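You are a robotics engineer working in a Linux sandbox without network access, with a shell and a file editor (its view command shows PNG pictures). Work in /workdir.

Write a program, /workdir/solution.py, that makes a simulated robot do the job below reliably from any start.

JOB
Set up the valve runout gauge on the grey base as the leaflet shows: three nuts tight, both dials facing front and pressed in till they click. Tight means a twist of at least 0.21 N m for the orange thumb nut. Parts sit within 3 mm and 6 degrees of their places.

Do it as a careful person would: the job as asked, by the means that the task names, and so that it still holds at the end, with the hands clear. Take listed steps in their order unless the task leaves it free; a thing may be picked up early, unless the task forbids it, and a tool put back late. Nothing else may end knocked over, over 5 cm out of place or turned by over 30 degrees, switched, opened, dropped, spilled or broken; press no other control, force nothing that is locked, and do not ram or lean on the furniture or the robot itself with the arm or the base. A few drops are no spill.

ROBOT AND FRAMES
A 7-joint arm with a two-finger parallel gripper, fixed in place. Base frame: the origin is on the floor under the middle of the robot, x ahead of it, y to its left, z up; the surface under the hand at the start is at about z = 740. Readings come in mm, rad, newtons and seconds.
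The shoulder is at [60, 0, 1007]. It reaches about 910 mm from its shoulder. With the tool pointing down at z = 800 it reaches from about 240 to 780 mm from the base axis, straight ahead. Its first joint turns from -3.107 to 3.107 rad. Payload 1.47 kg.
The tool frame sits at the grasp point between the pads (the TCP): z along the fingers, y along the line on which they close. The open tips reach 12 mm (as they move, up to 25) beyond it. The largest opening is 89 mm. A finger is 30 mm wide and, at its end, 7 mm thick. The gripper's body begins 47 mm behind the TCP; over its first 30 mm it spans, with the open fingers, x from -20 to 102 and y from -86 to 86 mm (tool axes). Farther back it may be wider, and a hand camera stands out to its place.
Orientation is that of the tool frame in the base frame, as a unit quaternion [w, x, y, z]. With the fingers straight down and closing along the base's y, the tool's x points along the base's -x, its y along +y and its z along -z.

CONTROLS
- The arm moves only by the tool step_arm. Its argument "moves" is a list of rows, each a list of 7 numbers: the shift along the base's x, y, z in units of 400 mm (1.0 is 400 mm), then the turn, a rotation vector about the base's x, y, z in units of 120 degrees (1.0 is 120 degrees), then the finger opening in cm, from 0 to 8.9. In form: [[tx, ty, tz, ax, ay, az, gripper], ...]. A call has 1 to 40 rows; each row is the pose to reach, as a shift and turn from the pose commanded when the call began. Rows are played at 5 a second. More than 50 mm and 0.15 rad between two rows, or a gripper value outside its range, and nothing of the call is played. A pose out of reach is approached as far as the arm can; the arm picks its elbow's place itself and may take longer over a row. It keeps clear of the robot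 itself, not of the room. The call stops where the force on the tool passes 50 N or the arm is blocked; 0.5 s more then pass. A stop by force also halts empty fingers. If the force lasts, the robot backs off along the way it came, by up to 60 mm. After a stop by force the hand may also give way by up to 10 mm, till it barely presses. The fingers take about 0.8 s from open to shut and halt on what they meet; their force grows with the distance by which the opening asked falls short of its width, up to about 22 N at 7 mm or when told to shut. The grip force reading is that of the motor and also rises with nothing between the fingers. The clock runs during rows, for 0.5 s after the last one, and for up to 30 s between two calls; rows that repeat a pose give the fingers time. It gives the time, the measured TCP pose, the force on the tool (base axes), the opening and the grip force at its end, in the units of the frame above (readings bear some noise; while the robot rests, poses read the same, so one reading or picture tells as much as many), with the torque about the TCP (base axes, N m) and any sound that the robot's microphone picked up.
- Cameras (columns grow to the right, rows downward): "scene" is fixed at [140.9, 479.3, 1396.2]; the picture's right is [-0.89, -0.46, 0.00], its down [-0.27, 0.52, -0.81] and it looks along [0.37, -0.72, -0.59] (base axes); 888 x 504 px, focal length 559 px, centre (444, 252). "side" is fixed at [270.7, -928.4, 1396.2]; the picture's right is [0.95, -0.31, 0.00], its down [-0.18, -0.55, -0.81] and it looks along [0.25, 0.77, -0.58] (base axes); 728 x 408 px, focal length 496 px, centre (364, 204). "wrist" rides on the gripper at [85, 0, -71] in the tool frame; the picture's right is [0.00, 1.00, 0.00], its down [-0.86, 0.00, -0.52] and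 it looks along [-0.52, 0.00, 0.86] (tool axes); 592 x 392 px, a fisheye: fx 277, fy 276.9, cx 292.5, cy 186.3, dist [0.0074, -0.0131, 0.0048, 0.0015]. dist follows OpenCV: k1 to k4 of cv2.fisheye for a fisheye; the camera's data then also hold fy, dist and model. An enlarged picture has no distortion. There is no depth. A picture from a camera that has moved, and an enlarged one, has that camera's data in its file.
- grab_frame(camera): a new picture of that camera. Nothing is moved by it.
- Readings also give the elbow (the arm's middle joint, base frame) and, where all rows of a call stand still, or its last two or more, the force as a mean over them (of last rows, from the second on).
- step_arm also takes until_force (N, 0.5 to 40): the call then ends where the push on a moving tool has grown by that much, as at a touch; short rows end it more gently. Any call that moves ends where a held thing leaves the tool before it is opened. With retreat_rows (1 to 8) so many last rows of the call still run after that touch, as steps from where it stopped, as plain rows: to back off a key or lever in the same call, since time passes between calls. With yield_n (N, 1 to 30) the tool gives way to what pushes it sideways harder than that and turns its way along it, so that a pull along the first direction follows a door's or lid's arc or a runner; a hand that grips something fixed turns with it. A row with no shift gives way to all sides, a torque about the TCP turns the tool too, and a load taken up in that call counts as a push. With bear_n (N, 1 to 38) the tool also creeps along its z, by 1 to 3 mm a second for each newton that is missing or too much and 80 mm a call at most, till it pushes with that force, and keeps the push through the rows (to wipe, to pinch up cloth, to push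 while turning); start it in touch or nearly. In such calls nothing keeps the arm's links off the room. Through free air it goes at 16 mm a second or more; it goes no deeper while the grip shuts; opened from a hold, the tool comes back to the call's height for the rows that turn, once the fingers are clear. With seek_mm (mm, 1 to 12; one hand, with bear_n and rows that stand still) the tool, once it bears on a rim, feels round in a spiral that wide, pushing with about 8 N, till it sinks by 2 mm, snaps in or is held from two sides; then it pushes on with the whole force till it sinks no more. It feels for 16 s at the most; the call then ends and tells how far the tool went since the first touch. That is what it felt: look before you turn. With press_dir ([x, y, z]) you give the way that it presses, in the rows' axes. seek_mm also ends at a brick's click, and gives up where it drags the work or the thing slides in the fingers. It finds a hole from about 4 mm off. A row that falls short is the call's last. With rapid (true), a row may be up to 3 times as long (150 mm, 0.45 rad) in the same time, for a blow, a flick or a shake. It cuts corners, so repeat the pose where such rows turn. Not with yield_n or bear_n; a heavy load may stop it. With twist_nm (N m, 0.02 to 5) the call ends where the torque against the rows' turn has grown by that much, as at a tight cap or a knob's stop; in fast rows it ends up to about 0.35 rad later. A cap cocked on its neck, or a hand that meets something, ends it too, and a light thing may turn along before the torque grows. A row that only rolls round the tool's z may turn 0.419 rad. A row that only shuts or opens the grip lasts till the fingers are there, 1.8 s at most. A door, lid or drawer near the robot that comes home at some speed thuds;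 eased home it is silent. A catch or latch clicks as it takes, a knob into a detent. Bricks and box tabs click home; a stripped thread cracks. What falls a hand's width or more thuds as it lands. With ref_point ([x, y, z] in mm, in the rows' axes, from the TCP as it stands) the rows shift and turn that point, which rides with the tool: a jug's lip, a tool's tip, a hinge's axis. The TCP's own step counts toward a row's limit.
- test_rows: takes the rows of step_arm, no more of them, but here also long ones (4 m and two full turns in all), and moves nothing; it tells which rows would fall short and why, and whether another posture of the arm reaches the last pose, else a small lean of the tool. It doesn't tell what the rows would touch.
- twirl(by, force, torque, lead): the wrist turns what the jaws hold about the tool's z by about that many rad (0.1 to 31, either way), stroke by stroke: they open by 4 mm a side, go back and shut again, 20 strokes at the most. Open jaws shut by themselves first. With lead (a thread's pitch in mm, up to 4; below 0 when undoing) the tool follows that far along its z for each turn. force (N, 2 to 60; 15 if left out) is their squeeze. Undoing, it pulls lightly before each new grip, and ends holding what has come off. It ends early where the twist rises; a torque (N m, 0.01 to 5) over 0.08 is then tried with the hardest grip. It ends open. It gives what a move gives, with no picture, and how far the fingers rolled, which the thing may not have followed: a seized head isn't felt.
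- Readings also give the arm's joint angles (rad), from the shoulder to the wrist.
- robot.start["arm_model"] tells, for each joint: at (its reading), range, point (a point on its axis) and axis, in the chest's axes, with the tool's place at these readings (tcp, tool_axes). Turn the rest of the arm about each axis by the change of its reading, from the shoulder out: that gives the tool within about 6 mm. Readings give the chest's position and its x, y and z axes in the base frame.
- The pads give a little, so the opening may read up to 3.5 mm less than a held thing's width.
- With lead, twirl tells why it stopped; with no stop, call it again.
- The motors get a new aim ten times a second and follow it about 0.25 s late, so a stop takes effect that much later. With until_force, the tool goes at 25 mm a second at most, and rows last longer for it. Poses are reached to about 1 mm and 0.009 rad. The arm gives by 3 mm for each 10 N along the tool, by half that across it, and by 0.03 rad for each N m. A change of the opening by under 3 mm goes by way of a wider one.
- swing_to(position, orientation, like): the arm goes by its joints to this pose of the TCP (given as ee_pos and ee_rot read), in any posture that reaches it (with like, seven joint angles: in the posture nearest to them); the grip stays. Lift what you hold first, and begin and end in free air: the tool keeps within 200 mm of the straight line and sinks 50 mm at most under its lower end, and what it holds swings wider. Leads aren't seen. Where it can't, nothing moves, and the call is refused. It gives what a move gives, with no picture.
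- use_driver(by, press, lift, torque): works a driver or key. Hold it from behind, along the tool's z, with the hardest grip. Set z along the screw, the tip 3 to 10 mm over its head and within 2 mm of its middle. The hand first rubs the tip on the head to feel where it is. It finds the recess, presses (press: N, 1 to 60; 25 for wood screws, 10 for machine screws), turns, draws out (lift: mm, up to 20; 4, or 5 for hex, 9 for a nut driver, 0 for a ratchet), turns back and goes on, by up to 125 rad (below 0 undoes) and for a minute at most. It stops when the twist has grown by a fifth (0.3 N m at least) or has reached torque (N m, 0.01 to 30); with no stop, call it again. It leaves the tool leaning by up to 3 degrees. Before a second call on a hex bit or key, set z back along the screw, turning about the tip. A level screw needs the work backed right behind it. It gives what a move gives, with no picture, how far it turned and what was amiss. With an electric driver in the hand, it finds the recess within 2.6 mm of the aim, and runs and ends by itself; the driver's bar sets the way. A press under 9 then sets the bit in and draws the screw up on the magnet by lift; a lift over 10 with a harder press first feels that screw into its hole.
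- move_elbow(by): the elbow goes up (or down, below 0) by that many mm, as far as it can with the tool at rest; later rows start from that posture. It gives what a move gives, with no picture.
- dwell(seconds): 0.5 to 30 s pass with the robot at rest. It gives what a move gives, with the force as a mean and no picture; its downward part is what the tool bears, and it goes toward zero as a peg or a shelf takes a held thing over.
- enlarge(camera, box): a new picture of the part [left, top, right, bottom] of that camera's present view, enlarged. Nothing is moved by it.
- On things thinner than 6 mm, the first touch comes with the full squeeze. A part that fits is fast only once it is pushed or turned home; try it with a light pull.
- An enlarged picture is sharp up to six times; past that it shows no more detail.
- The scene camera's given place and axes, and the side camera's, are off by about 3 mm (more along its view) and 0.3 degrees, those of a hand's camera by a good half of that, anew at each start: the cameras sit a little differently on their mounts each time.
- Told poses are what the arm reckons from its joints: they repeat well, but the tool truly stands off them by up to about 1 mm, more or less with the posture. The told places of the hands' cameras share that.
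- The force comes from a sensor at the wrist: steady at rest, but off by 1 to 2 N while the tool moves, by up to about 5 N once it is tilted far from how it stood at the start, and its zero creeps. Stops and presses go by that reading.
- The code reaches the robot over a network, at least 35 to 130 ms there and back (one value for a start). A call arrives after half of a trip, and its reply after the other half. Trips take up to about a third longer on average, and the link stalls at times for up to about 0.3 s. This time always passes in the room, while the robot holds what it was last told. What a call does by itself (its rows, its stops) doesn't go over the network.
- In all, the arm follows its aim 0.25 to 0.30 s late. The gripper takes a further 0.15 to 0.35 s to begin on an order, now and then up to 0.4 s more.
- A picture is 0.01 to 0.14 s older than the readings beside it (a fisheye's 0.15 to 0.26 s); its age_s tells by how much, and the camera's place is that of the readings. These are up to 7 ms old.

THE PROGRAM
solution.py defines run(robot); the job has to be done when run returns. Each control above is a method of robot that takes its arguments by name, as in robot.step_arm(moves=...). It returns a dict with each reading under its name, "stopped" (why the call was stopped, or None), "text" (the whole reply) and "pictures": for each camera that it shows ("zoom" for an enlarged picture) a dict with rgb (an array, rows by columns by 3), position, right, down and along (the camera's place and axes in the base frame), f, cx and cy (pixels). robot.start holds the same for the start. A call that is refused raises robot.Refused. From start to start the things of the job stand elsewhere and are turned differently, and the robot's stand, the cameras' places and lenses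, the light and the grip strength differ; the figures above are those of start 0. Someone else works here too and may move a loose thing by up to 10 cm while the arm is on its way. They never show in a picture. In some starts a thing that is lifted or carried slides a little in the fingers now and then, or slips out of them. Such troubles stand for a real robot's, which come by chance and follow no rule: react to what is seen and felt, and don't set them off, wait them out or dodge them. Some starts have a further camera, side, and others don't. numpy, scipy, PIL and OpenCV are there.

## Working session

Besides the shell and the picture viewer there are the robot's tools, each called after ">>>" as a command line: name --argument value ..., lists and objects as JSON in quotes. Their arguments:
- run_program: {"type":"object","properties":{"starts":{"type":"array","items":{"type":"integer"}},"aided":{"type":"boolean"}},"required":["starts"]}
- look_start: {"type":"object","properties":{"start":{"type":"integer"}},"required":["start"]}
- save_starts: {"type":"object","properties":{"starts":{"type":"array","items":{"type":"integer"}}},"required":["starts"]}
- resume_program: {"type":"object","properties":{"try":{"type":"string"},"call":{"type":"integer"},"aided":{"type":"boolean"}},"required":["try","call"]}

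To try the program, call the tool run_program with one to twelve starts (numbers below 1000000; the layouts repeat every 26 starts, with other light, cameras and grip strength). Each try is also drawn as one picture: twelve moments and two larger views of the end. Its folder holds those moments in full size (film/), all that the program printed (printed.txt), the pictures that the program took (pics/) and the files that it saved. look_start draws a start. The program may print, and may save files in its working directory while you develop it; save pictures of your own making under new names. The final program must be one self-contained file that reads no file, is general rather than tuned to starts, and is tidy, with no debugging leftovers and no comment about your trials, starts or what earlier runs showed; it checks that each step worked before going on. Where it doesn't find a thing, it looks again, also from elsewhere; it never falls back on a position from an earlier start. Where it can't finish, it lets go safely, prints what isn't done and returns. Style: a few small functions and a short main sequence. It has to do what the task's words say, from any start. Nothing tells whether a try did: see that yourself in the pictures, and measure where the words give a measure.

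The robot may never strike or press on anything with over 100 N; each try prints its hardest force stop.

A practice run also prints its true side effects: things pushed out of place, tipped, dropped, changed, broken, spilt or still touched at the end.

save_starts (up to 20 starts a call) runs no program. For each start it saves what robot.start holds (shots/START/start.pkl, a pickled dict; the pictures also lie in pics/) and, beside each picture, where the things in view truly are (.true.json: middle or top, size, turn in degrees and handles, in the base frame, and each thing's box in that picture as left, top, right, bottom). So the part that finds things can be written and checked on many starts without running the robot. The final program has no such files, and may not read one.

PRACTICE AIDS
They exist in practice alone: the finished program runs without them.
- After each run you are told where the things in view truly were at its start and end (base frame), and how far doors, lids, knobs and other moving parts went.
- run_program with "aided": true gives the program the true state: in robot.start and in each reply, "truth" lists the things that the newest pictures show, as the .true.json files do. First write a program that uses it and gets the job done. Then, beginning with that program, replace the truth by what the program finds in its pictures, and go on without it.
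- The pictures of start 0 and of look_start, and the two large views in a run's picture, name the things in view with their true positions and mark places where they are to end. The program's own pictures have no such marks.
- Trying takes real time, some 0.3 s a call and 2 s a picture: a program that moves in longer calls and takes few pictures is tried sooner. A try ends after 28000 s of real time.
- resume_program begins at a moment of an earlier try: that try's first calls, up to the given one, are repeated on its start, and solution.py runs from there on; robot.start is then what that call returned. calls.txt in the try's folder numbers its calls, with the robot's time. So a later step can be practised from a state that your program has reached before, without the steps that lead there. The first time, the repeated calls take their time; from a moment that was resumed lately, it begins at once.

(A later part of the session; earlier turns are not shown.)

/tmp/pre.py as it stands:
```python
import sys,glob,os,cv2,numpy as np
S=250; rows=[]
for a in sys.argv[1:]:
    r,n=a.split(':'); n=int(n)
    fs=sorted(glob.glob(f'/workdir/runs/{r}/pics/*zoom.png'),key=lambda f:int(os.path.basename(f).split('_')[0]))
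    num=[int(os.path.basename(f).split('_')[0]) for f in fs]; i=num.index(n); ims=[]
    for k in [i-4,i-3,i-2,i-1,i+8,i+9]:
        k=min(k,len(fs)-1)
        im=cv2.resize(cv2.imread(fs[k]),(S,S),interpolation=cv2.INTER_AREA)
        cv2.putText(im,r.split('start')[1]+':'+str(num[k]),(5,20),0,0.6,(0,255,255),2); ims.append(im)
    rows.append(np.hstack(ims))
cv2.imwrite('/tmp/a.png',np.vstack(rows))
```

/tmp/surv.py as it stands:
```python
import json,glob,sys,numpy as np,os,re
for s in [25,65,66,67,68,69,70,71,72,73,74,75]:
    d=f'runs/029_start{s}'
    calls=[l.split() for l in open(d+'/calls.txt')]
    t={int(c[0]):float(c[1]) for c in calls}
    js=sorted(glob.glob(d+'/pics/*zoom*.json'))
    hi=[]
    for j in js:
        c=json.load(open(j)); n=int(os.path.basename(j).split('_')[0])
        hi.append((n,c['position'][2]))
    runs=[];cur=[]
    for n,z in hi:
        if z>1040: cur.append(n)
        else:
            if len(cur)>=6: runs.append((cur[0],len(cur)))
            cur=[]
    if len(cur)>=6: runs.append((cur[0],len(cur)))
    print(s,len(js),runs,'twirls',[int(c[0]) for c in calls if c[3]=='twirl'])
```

>>> run_program --starts '[104,105,106,107,108,109,110,111,112,113,114,115]'

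```text
start 104: the program ran to its end; ended at 1309 s after 371 calls; force stops 0; side effects: none; picture: runs/031_start104/film.png
truly, at the start (base frame, mm): blue vee block middle [526.0, -251.0, 755.0], turned 14.0 degrees; blue vee block middle [597.0, 39.0, 755.0], turned -56.0 degrees; red end stop middle [450.0, 134.0, 759.0], turned 141.0 degrees; master valve middle [735.0, -9.0, 765.0], turned -97.0 degrees; yellow roller arm middle [503.0, -162.0, 751.0], turned -33.0 degrees; tall black spacer middle [828.0, -417.0, 773.0], turned 65.0 degrees; green dial arm middle [403.0, -201.0, 747.0], turned -47.0 degrees; short brass spacer middle [578.0, -369.0, 766.0], turned 35.0 degrees; green dial arm middle [660.0, 3.0, 747.0], turned -173.0 degrees; dial indicator middle [573.0, -311.0, 749.0], turned -142.0 degrees; dial indicator middle [419.0, -304.0, 749.0], turned -66.0 degrees; orange thumb nut middle [737.0, -376.0, 748.0], turned -145.0 degrees; orange thumb nut middle [619.0, -441.0, 748.0], turned 99.0 degrees; orange thumb nut middle [631.0, -538.0, 748.0], turned 80.0 degrees; dial holder middle [498.0, -425.0, 763.0], turned -90.0 degrees
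truly, at the end (base frame, mm): blue vee block middle [678.0, -176.0, 771.0], turned -90.0 degrees; blue vee block middle [678.0, -256.0, 771.0], turned 90.0 degrees; red end stop middle [678.0, -290.0, 775.0], turned -90.0 degrees; master valve middle [678.0, -214.0, 782.0], turned -90.0 degrees; yellow roller arm middle [648.0, -199.0, 797.0], turned -90.0 degrees; tall black spacer middle [726.0, -148.0, 789.0], turned 95.0 degrees; green dial arm middle [712.0, -149.0, 829.0], turned -90.0 degrees; short brass spacer middle [727.0, -230.0, 782.0], turned -174.0 degrees; green dial arm middle [712.0, -229.0, 815.0], turned -91.0 degrees; dial indicator middle [679.0, -149.0, 845.0], turned -90.0 degrees; dial indicator middle [679.0, -229.0, 831.0], turned -89.0 degrees; orange thumb nut middle [726.0, -230.0, 830.0], turned -132.0 degrees; orange thumb nut middle [632.0, -199.0, 812.0], turned 117.0 degrees; orange thumb nut middle [726.0, -149.0, 844.0], turned -122.0 degrees; leaflet middle [886.0, -145.0, 873.0], turned -90.0 degrees; valve rest middle [735.0, -6.0, 753.0], turned -97.0 degrees

start 105: the program ran to its end; ended at 1168 s after 332 calls; force stops 0; side effects: none; picture: runs/031_start105/film.png
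truly, at the start (base frame, mm): blue vee block middle [565.0, 183.0, 755.0], turned 47.0 degrees; blue vee block middle [422.0, -60.0, 755.0], turned -80.0 degrees; red end stop middle [484.0, 155.0, 759.0], turned 66.0 degrees; master valve middle [653.0, 123.0, 765.0], turned -107.0 degrees; yellow roller arm middle [805.0, 208.0, 751.0], turned -152.0 degrees; tall black spacer middle [582.0, -380.0, 773.0], turned 173.0 degrees; green dial arm middle [509.0, 66.0, 747.0], turned 155.0 degrees; short brass spacer middle [540.0, -432.0, 766.0], turned -33.0 degrees; green dial arm middle [473.0, -189.0, 747.0], turned 66.0 degrees; dial indicator middle [767.0, -408.0, 749.0], turned 143.0 degrees; dial indicator middle [559.0, -44.0, 749.0], turned -179.0 degrees; orange thumb nut middle [555.0, -151.0, 748.0], turned -129.0 degrees; orange thumb nut middle [559.0, -227.0, 748.0], turned 59.0 degrees; orange thumb nut middle [667.0, -267.0, 748.0], turned 79.0 degrees
truly, at the end (base frame, mm): blue vee block middle [678.0, -156.0, 771.0], turned -90.0 degrees; blue vee block middle [678.0, -76.0, 771.0], turned -90.0 degrees; red end stop middle [678.0, -191.0, 775.0], turned -90.0 degrees; master valve middle [678.0, -114.0, 782.0], turned -90.0 degrees; yellow roller arm middle [648.0, -99.0, 797.0], turned -90.0 degrees; tall black spacer middle [727.0, -49.0, 789.0], turned 172.0 degrees; green dial arm middle [712.0, -130.0, 815.0], turned -90.0 degrees; short brass spacer middle [727.0, -130.0, 782.0], turned -93.0 degrees; green dial arm middle [711.0, -48.0, 829.0], turned -91.0 degrees; dial indicator middle [678.0, -48.0, 845.0], turned -90.0 degrees; dial indicator middle [679.0, -130.0, 831.0], turned -89.0 degrees; orange thumb nut middle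 [726.0, -130.0, 830.0], turned -142.0 degrees; orange thumb nut middle [632.0, -99.0, 812.0], turned 47.0 degrees; orange thumb nut middle [726.0, -49.0, 844.0], turned -153.0 degrees; valve rest middle [654.0, 125.0, 753.0], turned -107.0 degrees; leaflet middle [891.0, -131.0, 873.0], turned -91.0 degrees

start 106: the program ran to its end; ended at 1236 s after 345 calls; force stops 0; side effects: none; picture: runs/031_start106/film.png
truly, at the start (base frame, mm): blue vee block middle [420.0, -168.0, 755.0], turned 57.0 degrees; blue vee block middle [529.0, -48.0, 755.0], turned -33.0 degrees; red end stop middle [552.0, 205.0, 759.0], turned -89.0 degrees; master valve middle [631.0, 151.0, 765.0], turned -101.0 degrees; yellow roller arm middle [666.0, 266.0, 751.0], turned 93.0 degrees; tall black spacer middle [804.0, -289.0, 773.0], turned 40.0 degrees; green dial arm middle [560.0, 65.0, 747.0], turned -17.0 degrees; short brass spacer middle [543.0, -110.0, 766.0], turned -141.0 degrees; green dial arm middle [706.0, 166.0, 747.0], turned 19.0 degrees; dial indicator middle [506.0, 73.0, 749.0], turned 108.0 degrees; dial indicator middle [618.0, -407.0, 749.0], turned 148.0 degrees; orange thumb nut middle [715.0, -187.0, 748.0], turned -10.0 degrees; orange thumb nut middle [577.0, -264.0, 748.0], turned 163.0 degrees; orange thumb nut middle [662.0, -310.0, 748.0], turned -174.0 degrees; valve rest middle [631.0, 154.0, 753.0], turned -101.0 degrees; green stem seal middle [473.0, 335.0, 746.0], turned 90.0 degrees
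truly, at the end (base frame, mm): blue vee block middle [678.0, -26.0, 771.0], turned 90.0 degrees; blue vee block middle [678.0, -106.0, 771.0], turned -90.0 degrees; red end stop middle [678.0, -140.0, 775.0], turned -90.0 degrees; master valve middle [678.0, -64.0, 782.0], turned -90.0 degrees; yellow roller arm middle [648.0, -49.0, 797.0], turned -90.0 degrees; tall black spacer middle [726.0, 1.0, 789.0], turned 40.0 degrees; green dial arm middle [711.0, 1.0, 829.0], turned -90.0 degrees; short brass spacer middle [727.0, -80.0, 782.0], turned -142.0 degrees; green dial arm middle [712.0, -80.0, 815.0], turned -91.0 degrees; dial indicator middle [679.0, -79.0, 831.0], turned -92.0 degrees; dial indicator middle [678.0, 1.0, 845.0], turned -90.0 degrees; orange thumb nut middle [726.0, -80.0, 830.0], turned -85.0 degrees; orange thumb nut middle [632.0, -49.0, 812.0], turned 152.0 degrees; orange thumb nut middle [726.0, 1.0, 844.0], turned 8.0 degrees; valve rest middle [632.0, 154.0, 753.0], turned -101.0 degrees; leaflet middle [885.0, -40.0, 873.0], turned -92.0 degrees

start 107: the program ran to its end; ended at 1317 s after 381 calls; force stops 0; side effects: none; picture: runs/031_start107/film.png
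truly, at the start (base frame, mm): blue vee block middle [480.0, 4.0, 755.0], turned 73.0 degrees; blue vee block middle [562.0, -23.0, 755.0], turned -40.0 degrees; red end stop middle [492.0, 80.0, 759.0], turned -124.0 degrees; master valve middle [699.0, 245.0, 751.0], turned 118.0 degrees; yellow roller arm middle [342.0, 106.0, 751.0], turned 174.0 degrees; tall black spacer middle [547.0, -318.0, 773.0], turned -74.0 degrees; green dial arm middle [520.0, -260.0, 747.0], turned -80.0 degrees; short brass spacer middle [561.0, -373.0, 766.0], turned -124.0 degrees; green dial arm middle [416.0, -86.0, 747.0], turned 71.0 degrees; dial indicator middle [430.0, -250.0, 749.0], turned 50.0 degrees; dial indicator middle [563.0, -117.0, 749.0], turned 38.0 degrees; orange thumb nut middle [738.0, -251.0, 748.0], turned 119.0 degrees; orange thumb nut middle [628.0, -370.0, 748.0], turned -86.0 degrees; orange thumb nut middle [729.0, -387.0, 748.0], turned 96.0 degrees; dial holder middle [465.0, -358.0, 763.0], turned -114.0 degrees
truly, at the end (base frame, mm): blue vee block middle [678.0, -75.0, 771.0], turned 90.0 degrees; blue vee block middle [678.0, -156.0, 771.0], turned 90.0 degrees; red end stop middle [678.0, -190.0, 775.0], turned 90.0 degrees; master valve middle [678.0, -114.0, 782.0], turned -90.0 degrees; yellow roller arm middle [648.0, -99.0, 797.0], turned -90.0 degrees; tall black spacer middle [726.0, -49.0, 789.0], turned 46.0 degrees; green dial arm middle [712.0, -130.0, 815.0], turned -90.0 degrees; short brass spacer middle [727.0, -130.0, 782.0], turned -124.0 degrees; green dial arm middle [712.0, -49.0, 829.0], turned -91.0 degrees; dial indicator middle [679.0, -48.0, 845.0], turned -90.0 degrees; dial indicator middle [679.0, -130.0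, 831.0], turned -90.0 degrees; orange thumb nut middle [726.0, -130.0, 830.0], turned 131.0 degrees; orange thumb nut middle [632.0, -99.0, 812.0], turned -71.0 degrees; orange thumb nut middle [726.0, -49.0, 844.0], turned -54.0 degrees; valve rest middle [703.0, 90.0, 753.0], turned -90.0 degrees; leaflet middle [880.0, -178.0, 873.0], turned -89.0 degrees

start 108: the program ran to its end; ended at 1278 s after 388 calls; force stops 0; side effects: none; picture: runs/031_start108/film.png
truly, at the start (base frame, mm): blue vee block middle [506.0, 23.0, 755.0], turned -106.0 degrees; blue vee block middle [367.0, 34.0, 755.0], turned 72.0 degrees; red end stop middle [452.0, -55.0, 759.0], turned 93.0 degrees; master valve middle [851.0, 175.0, 751.0], turned 14.0 degrees; yellow roller arm middle [603.0, 120.0, 751.0], turned 10.0 degrees; tall black spacer middle [451.0, 19.0, 773.0], turned -60.0 degrees; green dial arm middle [524.0, -184.0, 747.0], turned -89.0 degrees; short brass spacer middle [611.0, 29.0, 766.0], turned -38.0 degrees; green dial arm middle [507.0, 170.0, 747.0], turned -51.0 degrees; dial indicator middle [539.0, -84.0, 749.0], turned 54.0 degrees; dial indicator middle [419.0, -143.0, 749.0], turned -146.0 degrees; orange thumb nut middle [722.0, -253.0, 748.0], turned -66.0 degrees; orange thumb nut middle [656.0, -321.0, 748.0], turned -24.0 degrees; orange thumb nut middle [728.0, -353.0, 748.0], turned 90.0 degrees; green stem seal middle [473.0, 285.0, 746.0], turned 90.0 degrees; spring retainer middle [528.0, 282.0, 745.0], turned 90.0 degrees
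truly, at the end (base frame, mm): blue vee block middle [678.0, -76.0, 771.0], turned -90.0 degrees; blue vee block middle [678.0, -155.0, 771.0], turned -90.0 degrees; red end stop middle [678.0, -190.0, 775.0], turned -90.0 degrees; master valve middle [678.0, -114.0, 782.0], turned -90.0 degrees; yellow roller arm middle [648.0, -99.0, 797.0], turned -90.0 degrees; tall black spacer middle [726.0, -49.0, 789.0], turned -180.0 degrees; green dial arm middle [712.0, -130.0, 815.0], turned -90.0 degrees; short brass spacer middle [726.0, -130.0, 782.0], turned -36.0 degrees; green dial arm middle [711.0, -49.0, 829.0], turned -90.0 degrees; dial indicator middle [679.0, -130.0, 831.0], turned -88.0 degrees; dial indicator middle [678.0, -49.0, 845.0], turned -89.0 degrees; orange thumb nut middle [726.0, -130.0, 830.0], turned 68.0 degrees; orange thumb nut middle [632.0, -99.0, 812.0], turned 148.0 degrees; orange thumb nut middle [726.0, -49.0, 844.0], turned -55.0 degrees; valve rest middle [703.0, 90.0, 753.0], turned -90.0 degrees; leaflet middle [875.0, -149.0, 873.0], turned -91.0 degrees

start 109: the program ran to its end; ended at 1640 s after 525 calls; force stops 0; side effects: none; picture: runs/031_start109/film.png
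truly, at the start (base frame, mm): blue vee block middle [446.0, 250.0, 755.0], turned 57.0 degrees; blue vee block middle [479.0, -90.0, 755.0], turned -127.0 degrees; red end stop middle [618.0, 110.0, 759.0], turned 178.0 degrees; master valve middle [757.0, 309.0, 751.0], turned 93.0 degrees; yellow roller arm middle [547.0, 239.0, 751.0], turned -31.0 degrees; tall black spacer middle [402.0, -15.0, 773.0], turned -61.0 degrees; green dial arm middle [533.0, -158.0, 747.0], turned -121.0 degrees; short brass spacer middle [523.0, 0.0, 766.0], turned 4.0 degrees; green dial arm middle [483.0, 88.0, 747.0], turned 71.0 degrees; dial indicator middle [579.0, -305.0, 749.0], turned 10.0 degrees; dial indicator middle [421.0, -122.0, 749.0], turned -176.0 degrees; orange thumb nut middle [726.0, -214.0, 748.0], turned 118.0 degrees; orange thumb nut middle [728.0, -309.0, 748.0], turned 67.0 degrees; orange thumb nut middle [643.0, -207.0, 748.0], turned 64.0 degrees
truly, at the end (base frame, mm): blue vee block middle [678.0, -25.0, 771.0], turned -90.0 degrees; blue vee block middle [678.0, -106.0, 771.0], turned 90.0 degrees; red end stop middle [678.0, -140.0, 775.0], turned -90.0 degrees; master valve middle [678.0, -63.0, 782.0], turned -90.0 degrees; yellow roller arm middle [648.0, -49.0, 797.0], turned -90.0 degrees; tall black spacer middle [726.0, 1.0, 789.0], turned 89.0 degrees; green dial arm middle [712.0, -79.0, 815.0], turned -91.0 degrees; short brass spacer middle [727.0, -80.0, 782.0], turned 123.0 degrees; green dial arm middle [712.0, 1.0, 829.0], turned -90.0 degrees; dial indicator middle [679.0, 1.0, 845.0], turned -90.0 degrees; dial indicator middle [679.0, -79.0, 831.0], turned -90.0 degrees; orange thumb nut middle [726.0, -80.0, 830.0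], turned -135.0 degrees; orange thumb nut middle [726.0, 1.0, 844.0], turned -112.0 degrees; orange thumb nut middle [632.0, -49.0, 812.0], turned 65.0 degrees; valve rest middle [703.0, 140.0, 753.0], turned -90.0 degrees; leaflet middle [875.0, -65.0, 873.0], turned -89.0 degrees

start 110: the program ran to its end; ended at 1142 s after 324 calls; force stops 0; side effects: none; picture: runs/031_start110/film.png
truly, at the start (base frame, mm): blue vee block middle [447.0, 150.0, 755.0], turned 178.0 degrees; blue vee block middle [572.0, -53.0, 755.0], turned 154.0 degrees; red end stop middle [597.0, 122.0, 759.0], turned -110.0 degrees; master valve middle [680.0, 169.0, 765.0], turned -74.0 degrees; yellow roller arm middle [557.0, 247.0, 751.0], turned -33.0 degrees; tall black spacer middle [473.0, 19.0, 773.0], turned 47.0 degrees; green dial arm middle [524.0, 120.0, 747.0], turned -23.0 degrees; short brass spacer middle [416.0, -150.0, 766.0], turned -104.0 degrees; green dial arm middle [551.0, -161.0, 747.0], turned 52.0 degrees; dial indicator middle [399.0, -225.0, 749.0], turned 117.0 degrees; dial indicator middle [403.0, -285.0, 749.0], turned -117.0 degrees; orange thumb nut middle [672.0, -216.0, 748.0], turned -152.0 degrees; orange thumb nut middle [577.0, -228.0, 748.0], turned 178.0 degrees; orange thumb nut middle [586.0, -293.0, 748.0], turned 106.0 degrees; dial holder middle [498.0, -275.0, 763.0], turned -90.0 degrees; valve rest middle [679.0, 172.0, 753.0], turned -74.0 degrees
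truly, at the end (base frame, mm): blue vee block middle [678.0, -106.0, 771.0], turned 90.0 degrees; blue vee block middle [678.0, -25.0, 771.0], turned -90.0 degrees; red end stop middle [678.0, -140.0, 775.0], turned 90.0 degrees; master valve middle [678.0, -64.0, 782.0], turned -90.0 degrees; yellow roller arm middle [648.0, -49.0, 797.0], turned -90.0 degrees; tall black spacer middle [726.0, 1.0, 789.0], turned 168.0 degrees; green dial arm middle [712.0, -80.0, 815.0], turned -90.0 degrees; short brass spacer middle [727.0, -80.0, 782.0], turned 45.0 degrees; green dial arm middle [712.0, 1.0, 829.0], turned -91.0 degrees; dial indicator middle [679.0, -80.0, 831.0], turned -90.0 degrees; dial indicator middle [679.0, 2.0, 845.0], turned -90.0 degrees; orange thumb nut middle [726.0, 1.0, 844.0], turned -23.0 degrees; orange thumb nut middle [632.0, -49.0, 812.0], turned -141.0 degrees; orange thumb nut middle [726.0, -80.0, 830.0], turned 88.0 degrees; valve rest middle [679.0, 172.0, 753.0], turned -74.0 degrees; leaflet middle [882.0, -99.0, 873.0], turned -92.0 degrees

start 111: the program ran to its end; ended at 1160 s after 342 calls; force stops 0; side effects: none; picture: runs/031_start111/film.png
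truly, at the start (base frame, mm): blue vee block middle [689.0, 201.0, 755.0], turned -7.0 degrees; blue vee block middle [569.0, -169.0, 755.0], turned 31.0 degrees; red end stop middle [363.0, -132.0, 759.0], turned 5.0 degrees; master valve middle [721.0, 92.0, 765.0], turned -76.0 degrees; yellow roller arm middle [545.0, -60.0, 751.0], turned -33.0 degrees; tall black spacer middle [732.0, -310.0, 773.0], turned -6.0 degrees; green dial arm middle [629.0, 68.0, 747.0], turned -20.0 degrees; short brass spacer middle [608.0, -398.0, 766.0], turned -74.0 degrees; green dial arm middle [537.0, 140.0, 747.0], turned 157.0 degrees; dial indicator middle [432.0, -376.0, 749.0], turned -11.0 degrees; dial indicator middle [561.0, -222.0, 756.0], turned 18.0 degrees; orange thumb nut middle [649.0, -246.0, 748.0], turned 99.0 degrees; orange thumb nut middle [681.0, -330.0, 748.0], turned 123.0 degrees; orange thumb nut middle [656.0, -411.0, 748.0], turned 173.0 degrees; green stem seal middle [473.0, 285.0, 746.0], turned 90.0 degrees; green stem seal middle [473.0, 340.0, 746.0], turned 90.0 degrees
truly, at the end (base frame, mm): blue vee block middle [678.0, -156.0, 771.0], turned -90.0 degrees; blue vee block middle [678.0, -76.0, 771.0], turned -90.0 degrees; red end stop middle [678.0, -190.0, 775.0], turned 90.0 degrees; master valve middle [678.0, -114.0, 782.0], turned -90.0 degrees; yellow roller arm middle [648.0, -99.0, 797.0], turned -90.0 degrees; tall black spacer middle [726.0, -49.0, 789.0], turned 24.0 degrees; green dial arm middle [712.0, -49.0, 829.0], turned -91.0 degrees; short brass spacer middle [727.0, -130.0, 782.0], turned 105.0 degrees; green dial arm middle [712.0, -130.0, 815.0], turned -90.0 degrees; dial indicator middle [679.0, -48.0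, 845.0], turned -89.0 degrees; dial indicator middle [679.0, -130.0, 831.0], turned -90.0 degrees; orange thumb nut middle [632.0, -99.0, 812.0], turned 54.0 degrees; orange thumb nut middle [726.0, -130.0, 830.0], turned -106.0 degrees; orange thumb nut middle [726.0, -49.0, 844.0], turned 13.0 degrees; valve rest middle [721.0, 95.0, 753.0], turned -76.0 degrees; leaflet middle [881.0, -105.0, 873.0], turned -92.0 degrees

start 112: the program ran to its end; ended at 1193 s after 343 calls; force stops 0; side effects: none; picture: runs/031_start112/film.png
truly, at the start (base frame, mm): blue vee block middle [677.0, 340.0, 755.0], turned 59.0 degrees; blue vee block middle [643.0, 253.0, 755.0], turned 92.0 degrees; red end stop middle [800.0, 247.0, 759.0], turned -98.0 degrees; master valve middle [741.0, 198.0, 765.0], turned -90.0 degrees; yellow roller arm middle [481.0, 229.0, 751.0], turned 173.0 degrees; tall black spacer middle [538.0, -104.0, 773.0], turned 136.0 degrees; green dial arm middle [513.0, 56.0, 747.0], turned 101.0 degrees; short brass spacer middle [752.0, -188.0, 766.0], turned -73.0 degrees; green dial arm middle [468.0, -76.0, 747.0], turned -156.0 degrees; dial indicator middle [425.0, 53.0, 749.0], turned -6.0 degrees; dial indicator middle [416.0, -54.0, 754.0], turned 108.0 degrees; orange thumb nut middle [653.0, -157.0, 748.0], turned 98.0 degrees; orange thumb nut middle [691.0, -233.0, 748.0], turned 66.0 degrees; orange thumb nut middle [698.0, -345.0, 748.0], turned 103.0 degrees; dial holder middle [498.0, -225.0, 763.0], turned -90.0 degrees; valve rest middle [741.0, 201.0, 753.0], turned -90.0 degrees
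truly, at the end (base frame, mm): blue vee block middle [678.0, 24.0, 771.0], turned 90.0 degrees; blue vee block middle [678.0, -56.0, 771.0], turned -90.0 degrees; red end stop middle [678.0, -90.0, 775.0], turned -90.0 degrees; master valve middle [678.0, -14.0, 782.0], turned -90.0 degrees; yellow roller arm middle [648.0, 1.0, 797.0], turned -90.0 degrees; tall black spacer middle [726.0, 51.0, 789.0], turned -76.0 degrees; green dial arm middle [712.0, 52.0, 829.0], turned -91.0 degrees; short brass spacer middle [726.0, -30.0, 782.0], turned -13.0 degrees; green dial arm middle [712.0, -30.0, 815.0], turned -91.0 degrees; dial indicator middle [679.0, -29.0, 831.0], turned -90.0 degrees; dial indicator middle [679.0, 52.0, 845.0], turned -92.0 degrees; orange thumb nut middle [726.0, -30.0, 830.0], turned 80.0 degrees; orange thumb nut middle [632.0, 1.0, 812.0], turned 84.0 degrees; orange thumb nut middle [726.0, 51.0, 844.0], turned -74.0 degrees; valve rest middle [743.0, 201.0, 753.0], turned -89.0 degrees; leaflet middle [892.0, -10.0, 873.0], turned -90.0 degrees

start 113: the program ran to its end; ended at 1658 s after 498 calls; force stops 0; side effects: none; picture: runs/031_start113/film.png
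truly, at the start (base frame, mm): blue vee block middle [471.0, 294.0, 755.0], turned 79.0 degrees; blue vee block middle [554.0, -153.0, 755.0], turned 21.0 degrees; red end stop middle [397.0, 7.0, 759.0], turned 143.0 degrees; master valve middle [661.0, 127.0, 765.0], turned -74.0 degrees; yellow roller arm middle [564.0, 228.0, 751.0], turned 179.0 degrees; tall black spacer middle [630.0, -327.0, 773.0], turned -76.0 degrees; green dial arm middle [326.0, 123.0, 747.0], turned 157.0 degrees; short brass spacer middle [513.0, -12.0, 766.0], turned -106.0 degrees; green dial arm middle [550.0, 67.0, 747.0], turned 141.0 degrees; dial indicator middle [450.0, -87.0, 749.0], turned -94.0 degrees; dial indicator middle [424.0, -225.0, 749.0], turned 15.0 degrees; orange thumb nut middle [617.0, -223.0, 748.0], turned 109.0 degrees; orange thumb nut middle [672.0, -242.0, 748.0], turned 90.0 degrees; orange thumb nut middle [700.0, -290.0, 748.0], turned -90.0 degrees; green stem seal middle [473.0, 335.0, 746.0], turned 90.0 degrees; valve rest middle [660.0, 129.0, 753.0], turned -74.0 degrees
truly, at the end (base frame, mm): blue vee block middle [678.0, -26.0, 771.0], turned 90.0 degrees; blue vee block middle [678.0, -106.0, 771.0], turned -90.0 degrees; red end stop middle [678.0, -140.0, 775.0], turned -90.0 degrees; master valve middle [678.0, -63.0, 782.0], turned -90.0 degrees; yellow roller arm middle [648.0, -48.0, 797.0], turned -90.0 degrees; tall black spacer middle [726.0, 1.0, 789.0], turned 73.0 degrees; green dial arm middle [711.0, 2.0, 829.0], turned -91.0 degrees; short brass spacer middle [727.0, -80.0, 782.0], turned 43.0 degrees; green dial arm middle [712.0, -80.0, 815.0], turned -90.0 degrees; dial indicator middle [679.0, -80.0, 831.0],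 turned -91.0 degrees; dial indicator middle [678.0, 2.0, 845.0], turned -90.0 degrees; orange thumb nut middle [632.0, -49.0, 812.0], turned 94.0 degrees; orange thumb nut middle [726.0, -80.0, 830.0], turned 70.0 degrees; orange thumb nut middle [726.0, 1.0, 844.0], turned 81.0 degrees; valve rest middle [661.0, 125.0, 753.0], turned -74.0 degrees; leaflet middle [884.0, -82.0, 873.0], turned -92.0 degrees

start 114: the program ran to its end; ended at 1194 s after 349 calls; force stops 0; side effects: none; picture: runs/031_start114/film.png
truly, at the start (base frame, mm): blue vee block middle [497.0, 242.0, 755.0], turned 122.0 degrees; blue vee block middle [783.0, 414.0, 755.0], turned -43.0 degrees; red end stop middle [378.0, 373.0, 759.0], turned 152.0 degrees; master valve middle [694.0, 307.0, 765.0], turned -61.0 degrees; yellow roller arm middle [606.0, 403.0, 751.0], turned 8.0 degrees; tall black spacer middle [737.0, -74.0, 773.0], turned -131.0 degrees; green dial arm middle [389.0, 150.0, 747.0], turned 128.0 degrees; short brass spacer middle [641.0, -160.0, 766.0], turned 50.0 degrees; green dial arm middle [388.0, 5.0, 747.0], turned -19.0 degrees; dial indicator middle [513.0, 145.0, 749.0], turned -9.0 degrees; dial indicator middle [764.0, -142.0, 749.0], turned -102.0 degrees; orange thumb nut middle [643.0, -67.0, 748.0], turned 67.0 degrees; orange thumb nut middle [563.0, -1.0, 748.0], turned 77.0 degrees; orange thumb nut middle [771.0, -213.0, 748.0], turned -8.0 degrees
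truly, at the end (base frame, mm): blue vee block middle [678.0, 44.0, 771.0], turned 90.0 degrees; blue vee block middle [678.0, 124.0, 771.0], turned -90.0 degrees; red end stop middle [678.0, 10.0, 775.0], turned 90.0 degrees; master valve middle [678.0, 86.0, 782.0], turned -90.0 degrees; yellow roller arm middle [648.0, 102.0, 797.0], turned -90.0 degrees; tall black spacer middle [726.0, 151.0, 789.0], turned 169.0 degrees; green dial arm middle [711.0, 151.0, 829.0], turned -90.0 degrees; short brass spacer middle [726.0, 70.0, 782.0], turned -160.0 degrees; green dial arm middle [711.0, 70.0, 815.0], turned -90.0 degrees; dial indicator middle [678.0, 70.0, 831.0], turned -90.0 degrees; dial indicator middle [678.0, 151.0, 845.0], turned -90.0 degrees; orange thumb nut middle [632.0, 101.0, 812.0], turned -109.0 degrees; orange thumb nut middle [726.0, 70.0, 830.0], turned -133.0 degrees; orange thumb nut middle [726.0, 151.0, 844.0], turned 152.0 degrees; valve rest middle [692.0, 309.0, 753.0], turned -61.0 degrees; leaflet middle [892.0, 90.0, 873.0], turned -90.0 degrees

start 115: the program ran to its end; ended at 1662 s after 529 calls; force stops 0; side effects: none; picture: runs/031_start115/film.png
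truly, at the start (base frame, mm): blue vee block middle [627.0, 255.0, 755.0], turned 18.0 degrees; blue vee block middle [432.0, 91.0, 755.0], turned -40.0 degrees; red end stop middle [474.0, 395.0, 759.0], turned -73.0 degrees; master valve middle [687.0, 273.0, 765.0], turned -94.0 degrees; yellow roller arm middle [739.0, 285.0, 751.0], turned -175.0 degrees; tall black spacer middle [521.0, 171.0, 773.0], turned -159.0 degrees; green dial arm middle [495.0, 300.0, 747.0], turned 73.0 degrees; short brass spacer middle [561.0, -53.0, 766.0], turned 177.0 degrees; green dial arm middle [595.0, 436.0, 747.0], turned 92.0 degrees; dial indicator middle [848.0, -197.0, 749.0], turned -172.0 degrees; dial indicator middle [578.0, 185.0, 755.0], turned 69.0 degrees; orange thumb nut middle [708.0, -62.0, 748.0], turned -143.0 degrees; orange thumb nut middle [720.0, -147.0, 748.0], turned 70.0 degrees; orange thumb nut middle [790.0, -249.0, 748.0], turned -60.0 degrees; green stem seal middle [473.0, 485.0, 746.0], turned 90.0 degrees; spring retainer middle [528.0, 482.0, 745.0], turned 90.0 degrees
truly, at the end (base frame, mm): blue vee block middle [678.0, 124.0, 771.0], turned -89.0 degrees; blue vee block middle [678.0, 44.0, 771.0], turned -90.0 degrees; red end stop middle [678.0, 10.0, 775.0], turned 90.0 degrees; master valve middle [678.0, 87.0, 782.0], turned -89.0 degrees; yellow roller arm middle [648.0, 101.0, 797.0], turned -90.0 degrees; tall black spacer middle [726.0, 152.0, 789.0], turned -39.0 degrees; green dial arm middle [711.0, 71.0, 815.0], turned -91.0 degrees; short brass spacer middle [727.0, 70.0, 782.0], turned -33.0 degrees; green dial arm middle [711.0, 152.0, 829.0], turned -91.0 degrees; dial indicator middle [678.0, 152.0, 845.0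], turned -90.0 degrees; dial indicator middle [678.0, 71.0, 831.0], turned -88.0 degrees; orange thumb nut middle [726.0, 70.0, 830.0], turned 16.0 degrees; orange thumb nut middle [632.0, 101.0, 812.0], turned 87.0 degrees; orange thumb nut middle [726.0, 151.0, 844.0], turned -15.0 degrees; valve rest middle [687.0, 276.0, 753.0], turned -94.0 degrees; leaflet middle [888.0, 99.0, 873.0], turned -89.0 degrees
```

```bash
cd /workdir && for s in $(seq 104 115); do echo -n "$s:[$(cat runs/031_start$s/printed.txt)] "; cmp -s solution.py runs/031_start$s/solution.py || echo DIFFERS; done; echo; sed -i 's/for s in \[.*\]:/for s in range(104,116):/; s/029_start/031_start/' /tmp/surv.py && python3 /tmp/surv.py; ls runs/031_start104/film | tail -4; python3 - <<'E'
import cv2,glob,os,numpy as np
ims=[]
for s in range(104,116):
    f=sorted(glob.glob(f'/workdir/runs/031_start{s}/pics/*zoom.png'),key=lambda f:int(os.path.basename(f).split('_')[0]))[-1]
    im=cv2.resize(cv2.imread(f),(375,375),interpolation=cv2.INTER_AREA); cv2.putText(im,str(s),(5,20),0,0.7,(0,255,255),2); ims.append(im)
cv2.imwrite('/tmp/end.png',np.vstack([np.hstack(ims[i:i+4]) for i in (0,4,8)]))
E
```

```text
104:[] 105:[] 106:[] 107:[] 108:[] 109:[] 110:[] 111:[] 112:[] 113:[] 114:[] 115:[] 
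104 82 [(22, 8)] twirls [151, 153, 155, 261, 263, 265, 305, 307, 309, 311]
105 73 [(25, 8)] twirls [155, 157, 159, 246, 248, 250, 273, 275, 277]
106 74 [(26, 8)] twirls [156, 158, 160, 257, 259, 261, 284, 286, 288]
107 87 [(24, 8), (383, 8)] twirls [151, 153, 155, 261, 263, 265, 305, 307, 309]
108 83 [(24, 8), (392, 8)] twirls [154, 156, 158, 249, 251, 253, 292, 294, 296]
109 129 [(25, 8), (60, 8), (136, 8), (201, 8), (269, 8), (456, 8), (538, 8)] twirls [291, 293, 295, 385, 387, 389, 449, 451, 453]
110 70 [(25, 8)] twirls [158, 160, 162, 250, 252, 254, 277, 279, 281]
111 73 [(24, 8)] twirls [156, 158, 160, 256, 258, 260, 299, 301, 303]
112 74 [(26, 8)] twirls [159, 161, 163, 252, 254, 256, 295, 297, 299]
113 119 [(25, 8), (172, 8), (210, 8), (256, 8), (464, 16)] twirls [279, 281, 283, 371, 373, 375, 398, 400, 402]
114 77 [(24, 8)] twirls [152, 154, 156, 245, 247, 249, 288, 290, 292]
115 127 [(24, 8), (67, 8), (315, 8), (360, 8), (500, 8)] twirls [205, 207, 209, 395, 397, 399, 438, 440, 442]
08_678s.png
09_891s.png
10_1220s.png
11_1309s.png
```

View /tmp/end.png

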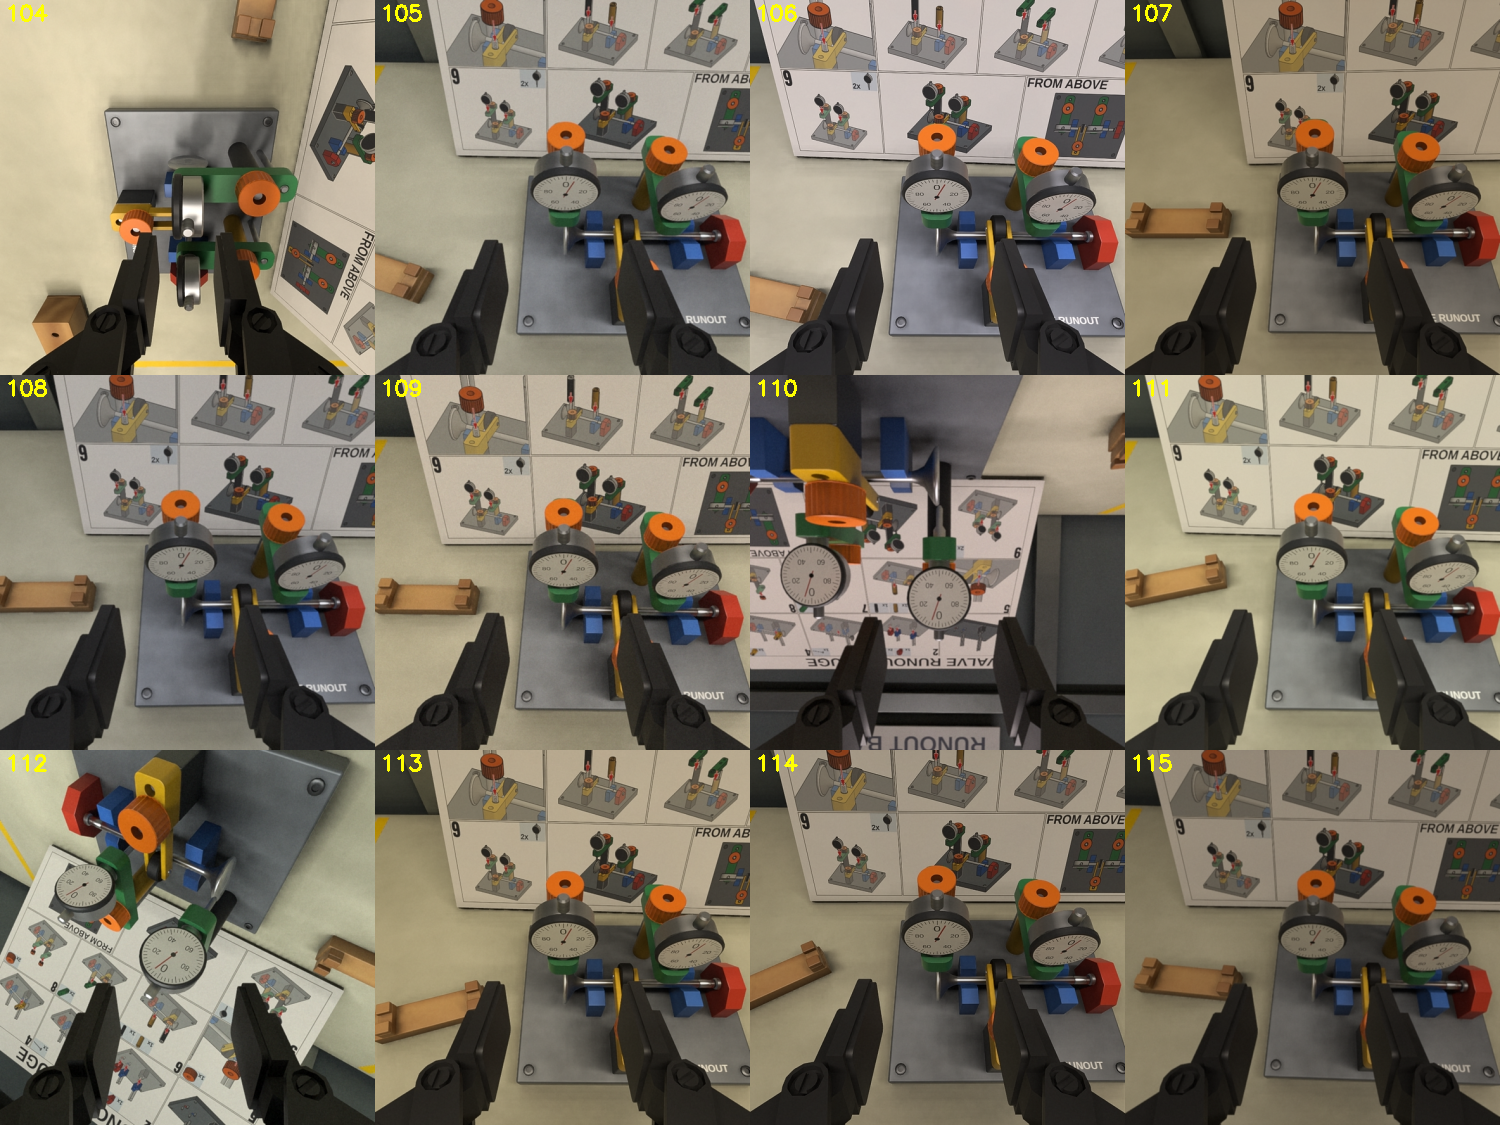

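```bash
cd /workdir && python3 /tmp/pre.py 031_start107:383 031_start108:392 031_start109:60 031_start109:136 031_start109:201 031_start109:269; cp /tmp/a.png /tmp/p1.png
python3 /tmp/pre.py 031_start109:456 031_start109:538 031_start113:172 031_start113:210 031_start113:256 031_start113:464; cp /tmp/a.png /tmp/p2.png
python3 /tmp/pre.py 031_start115:67 031_start115:315 031_start115:360 031_start115:500; cp /tmp/a.png /tmp/p3.png
```

```text
(no output)
```

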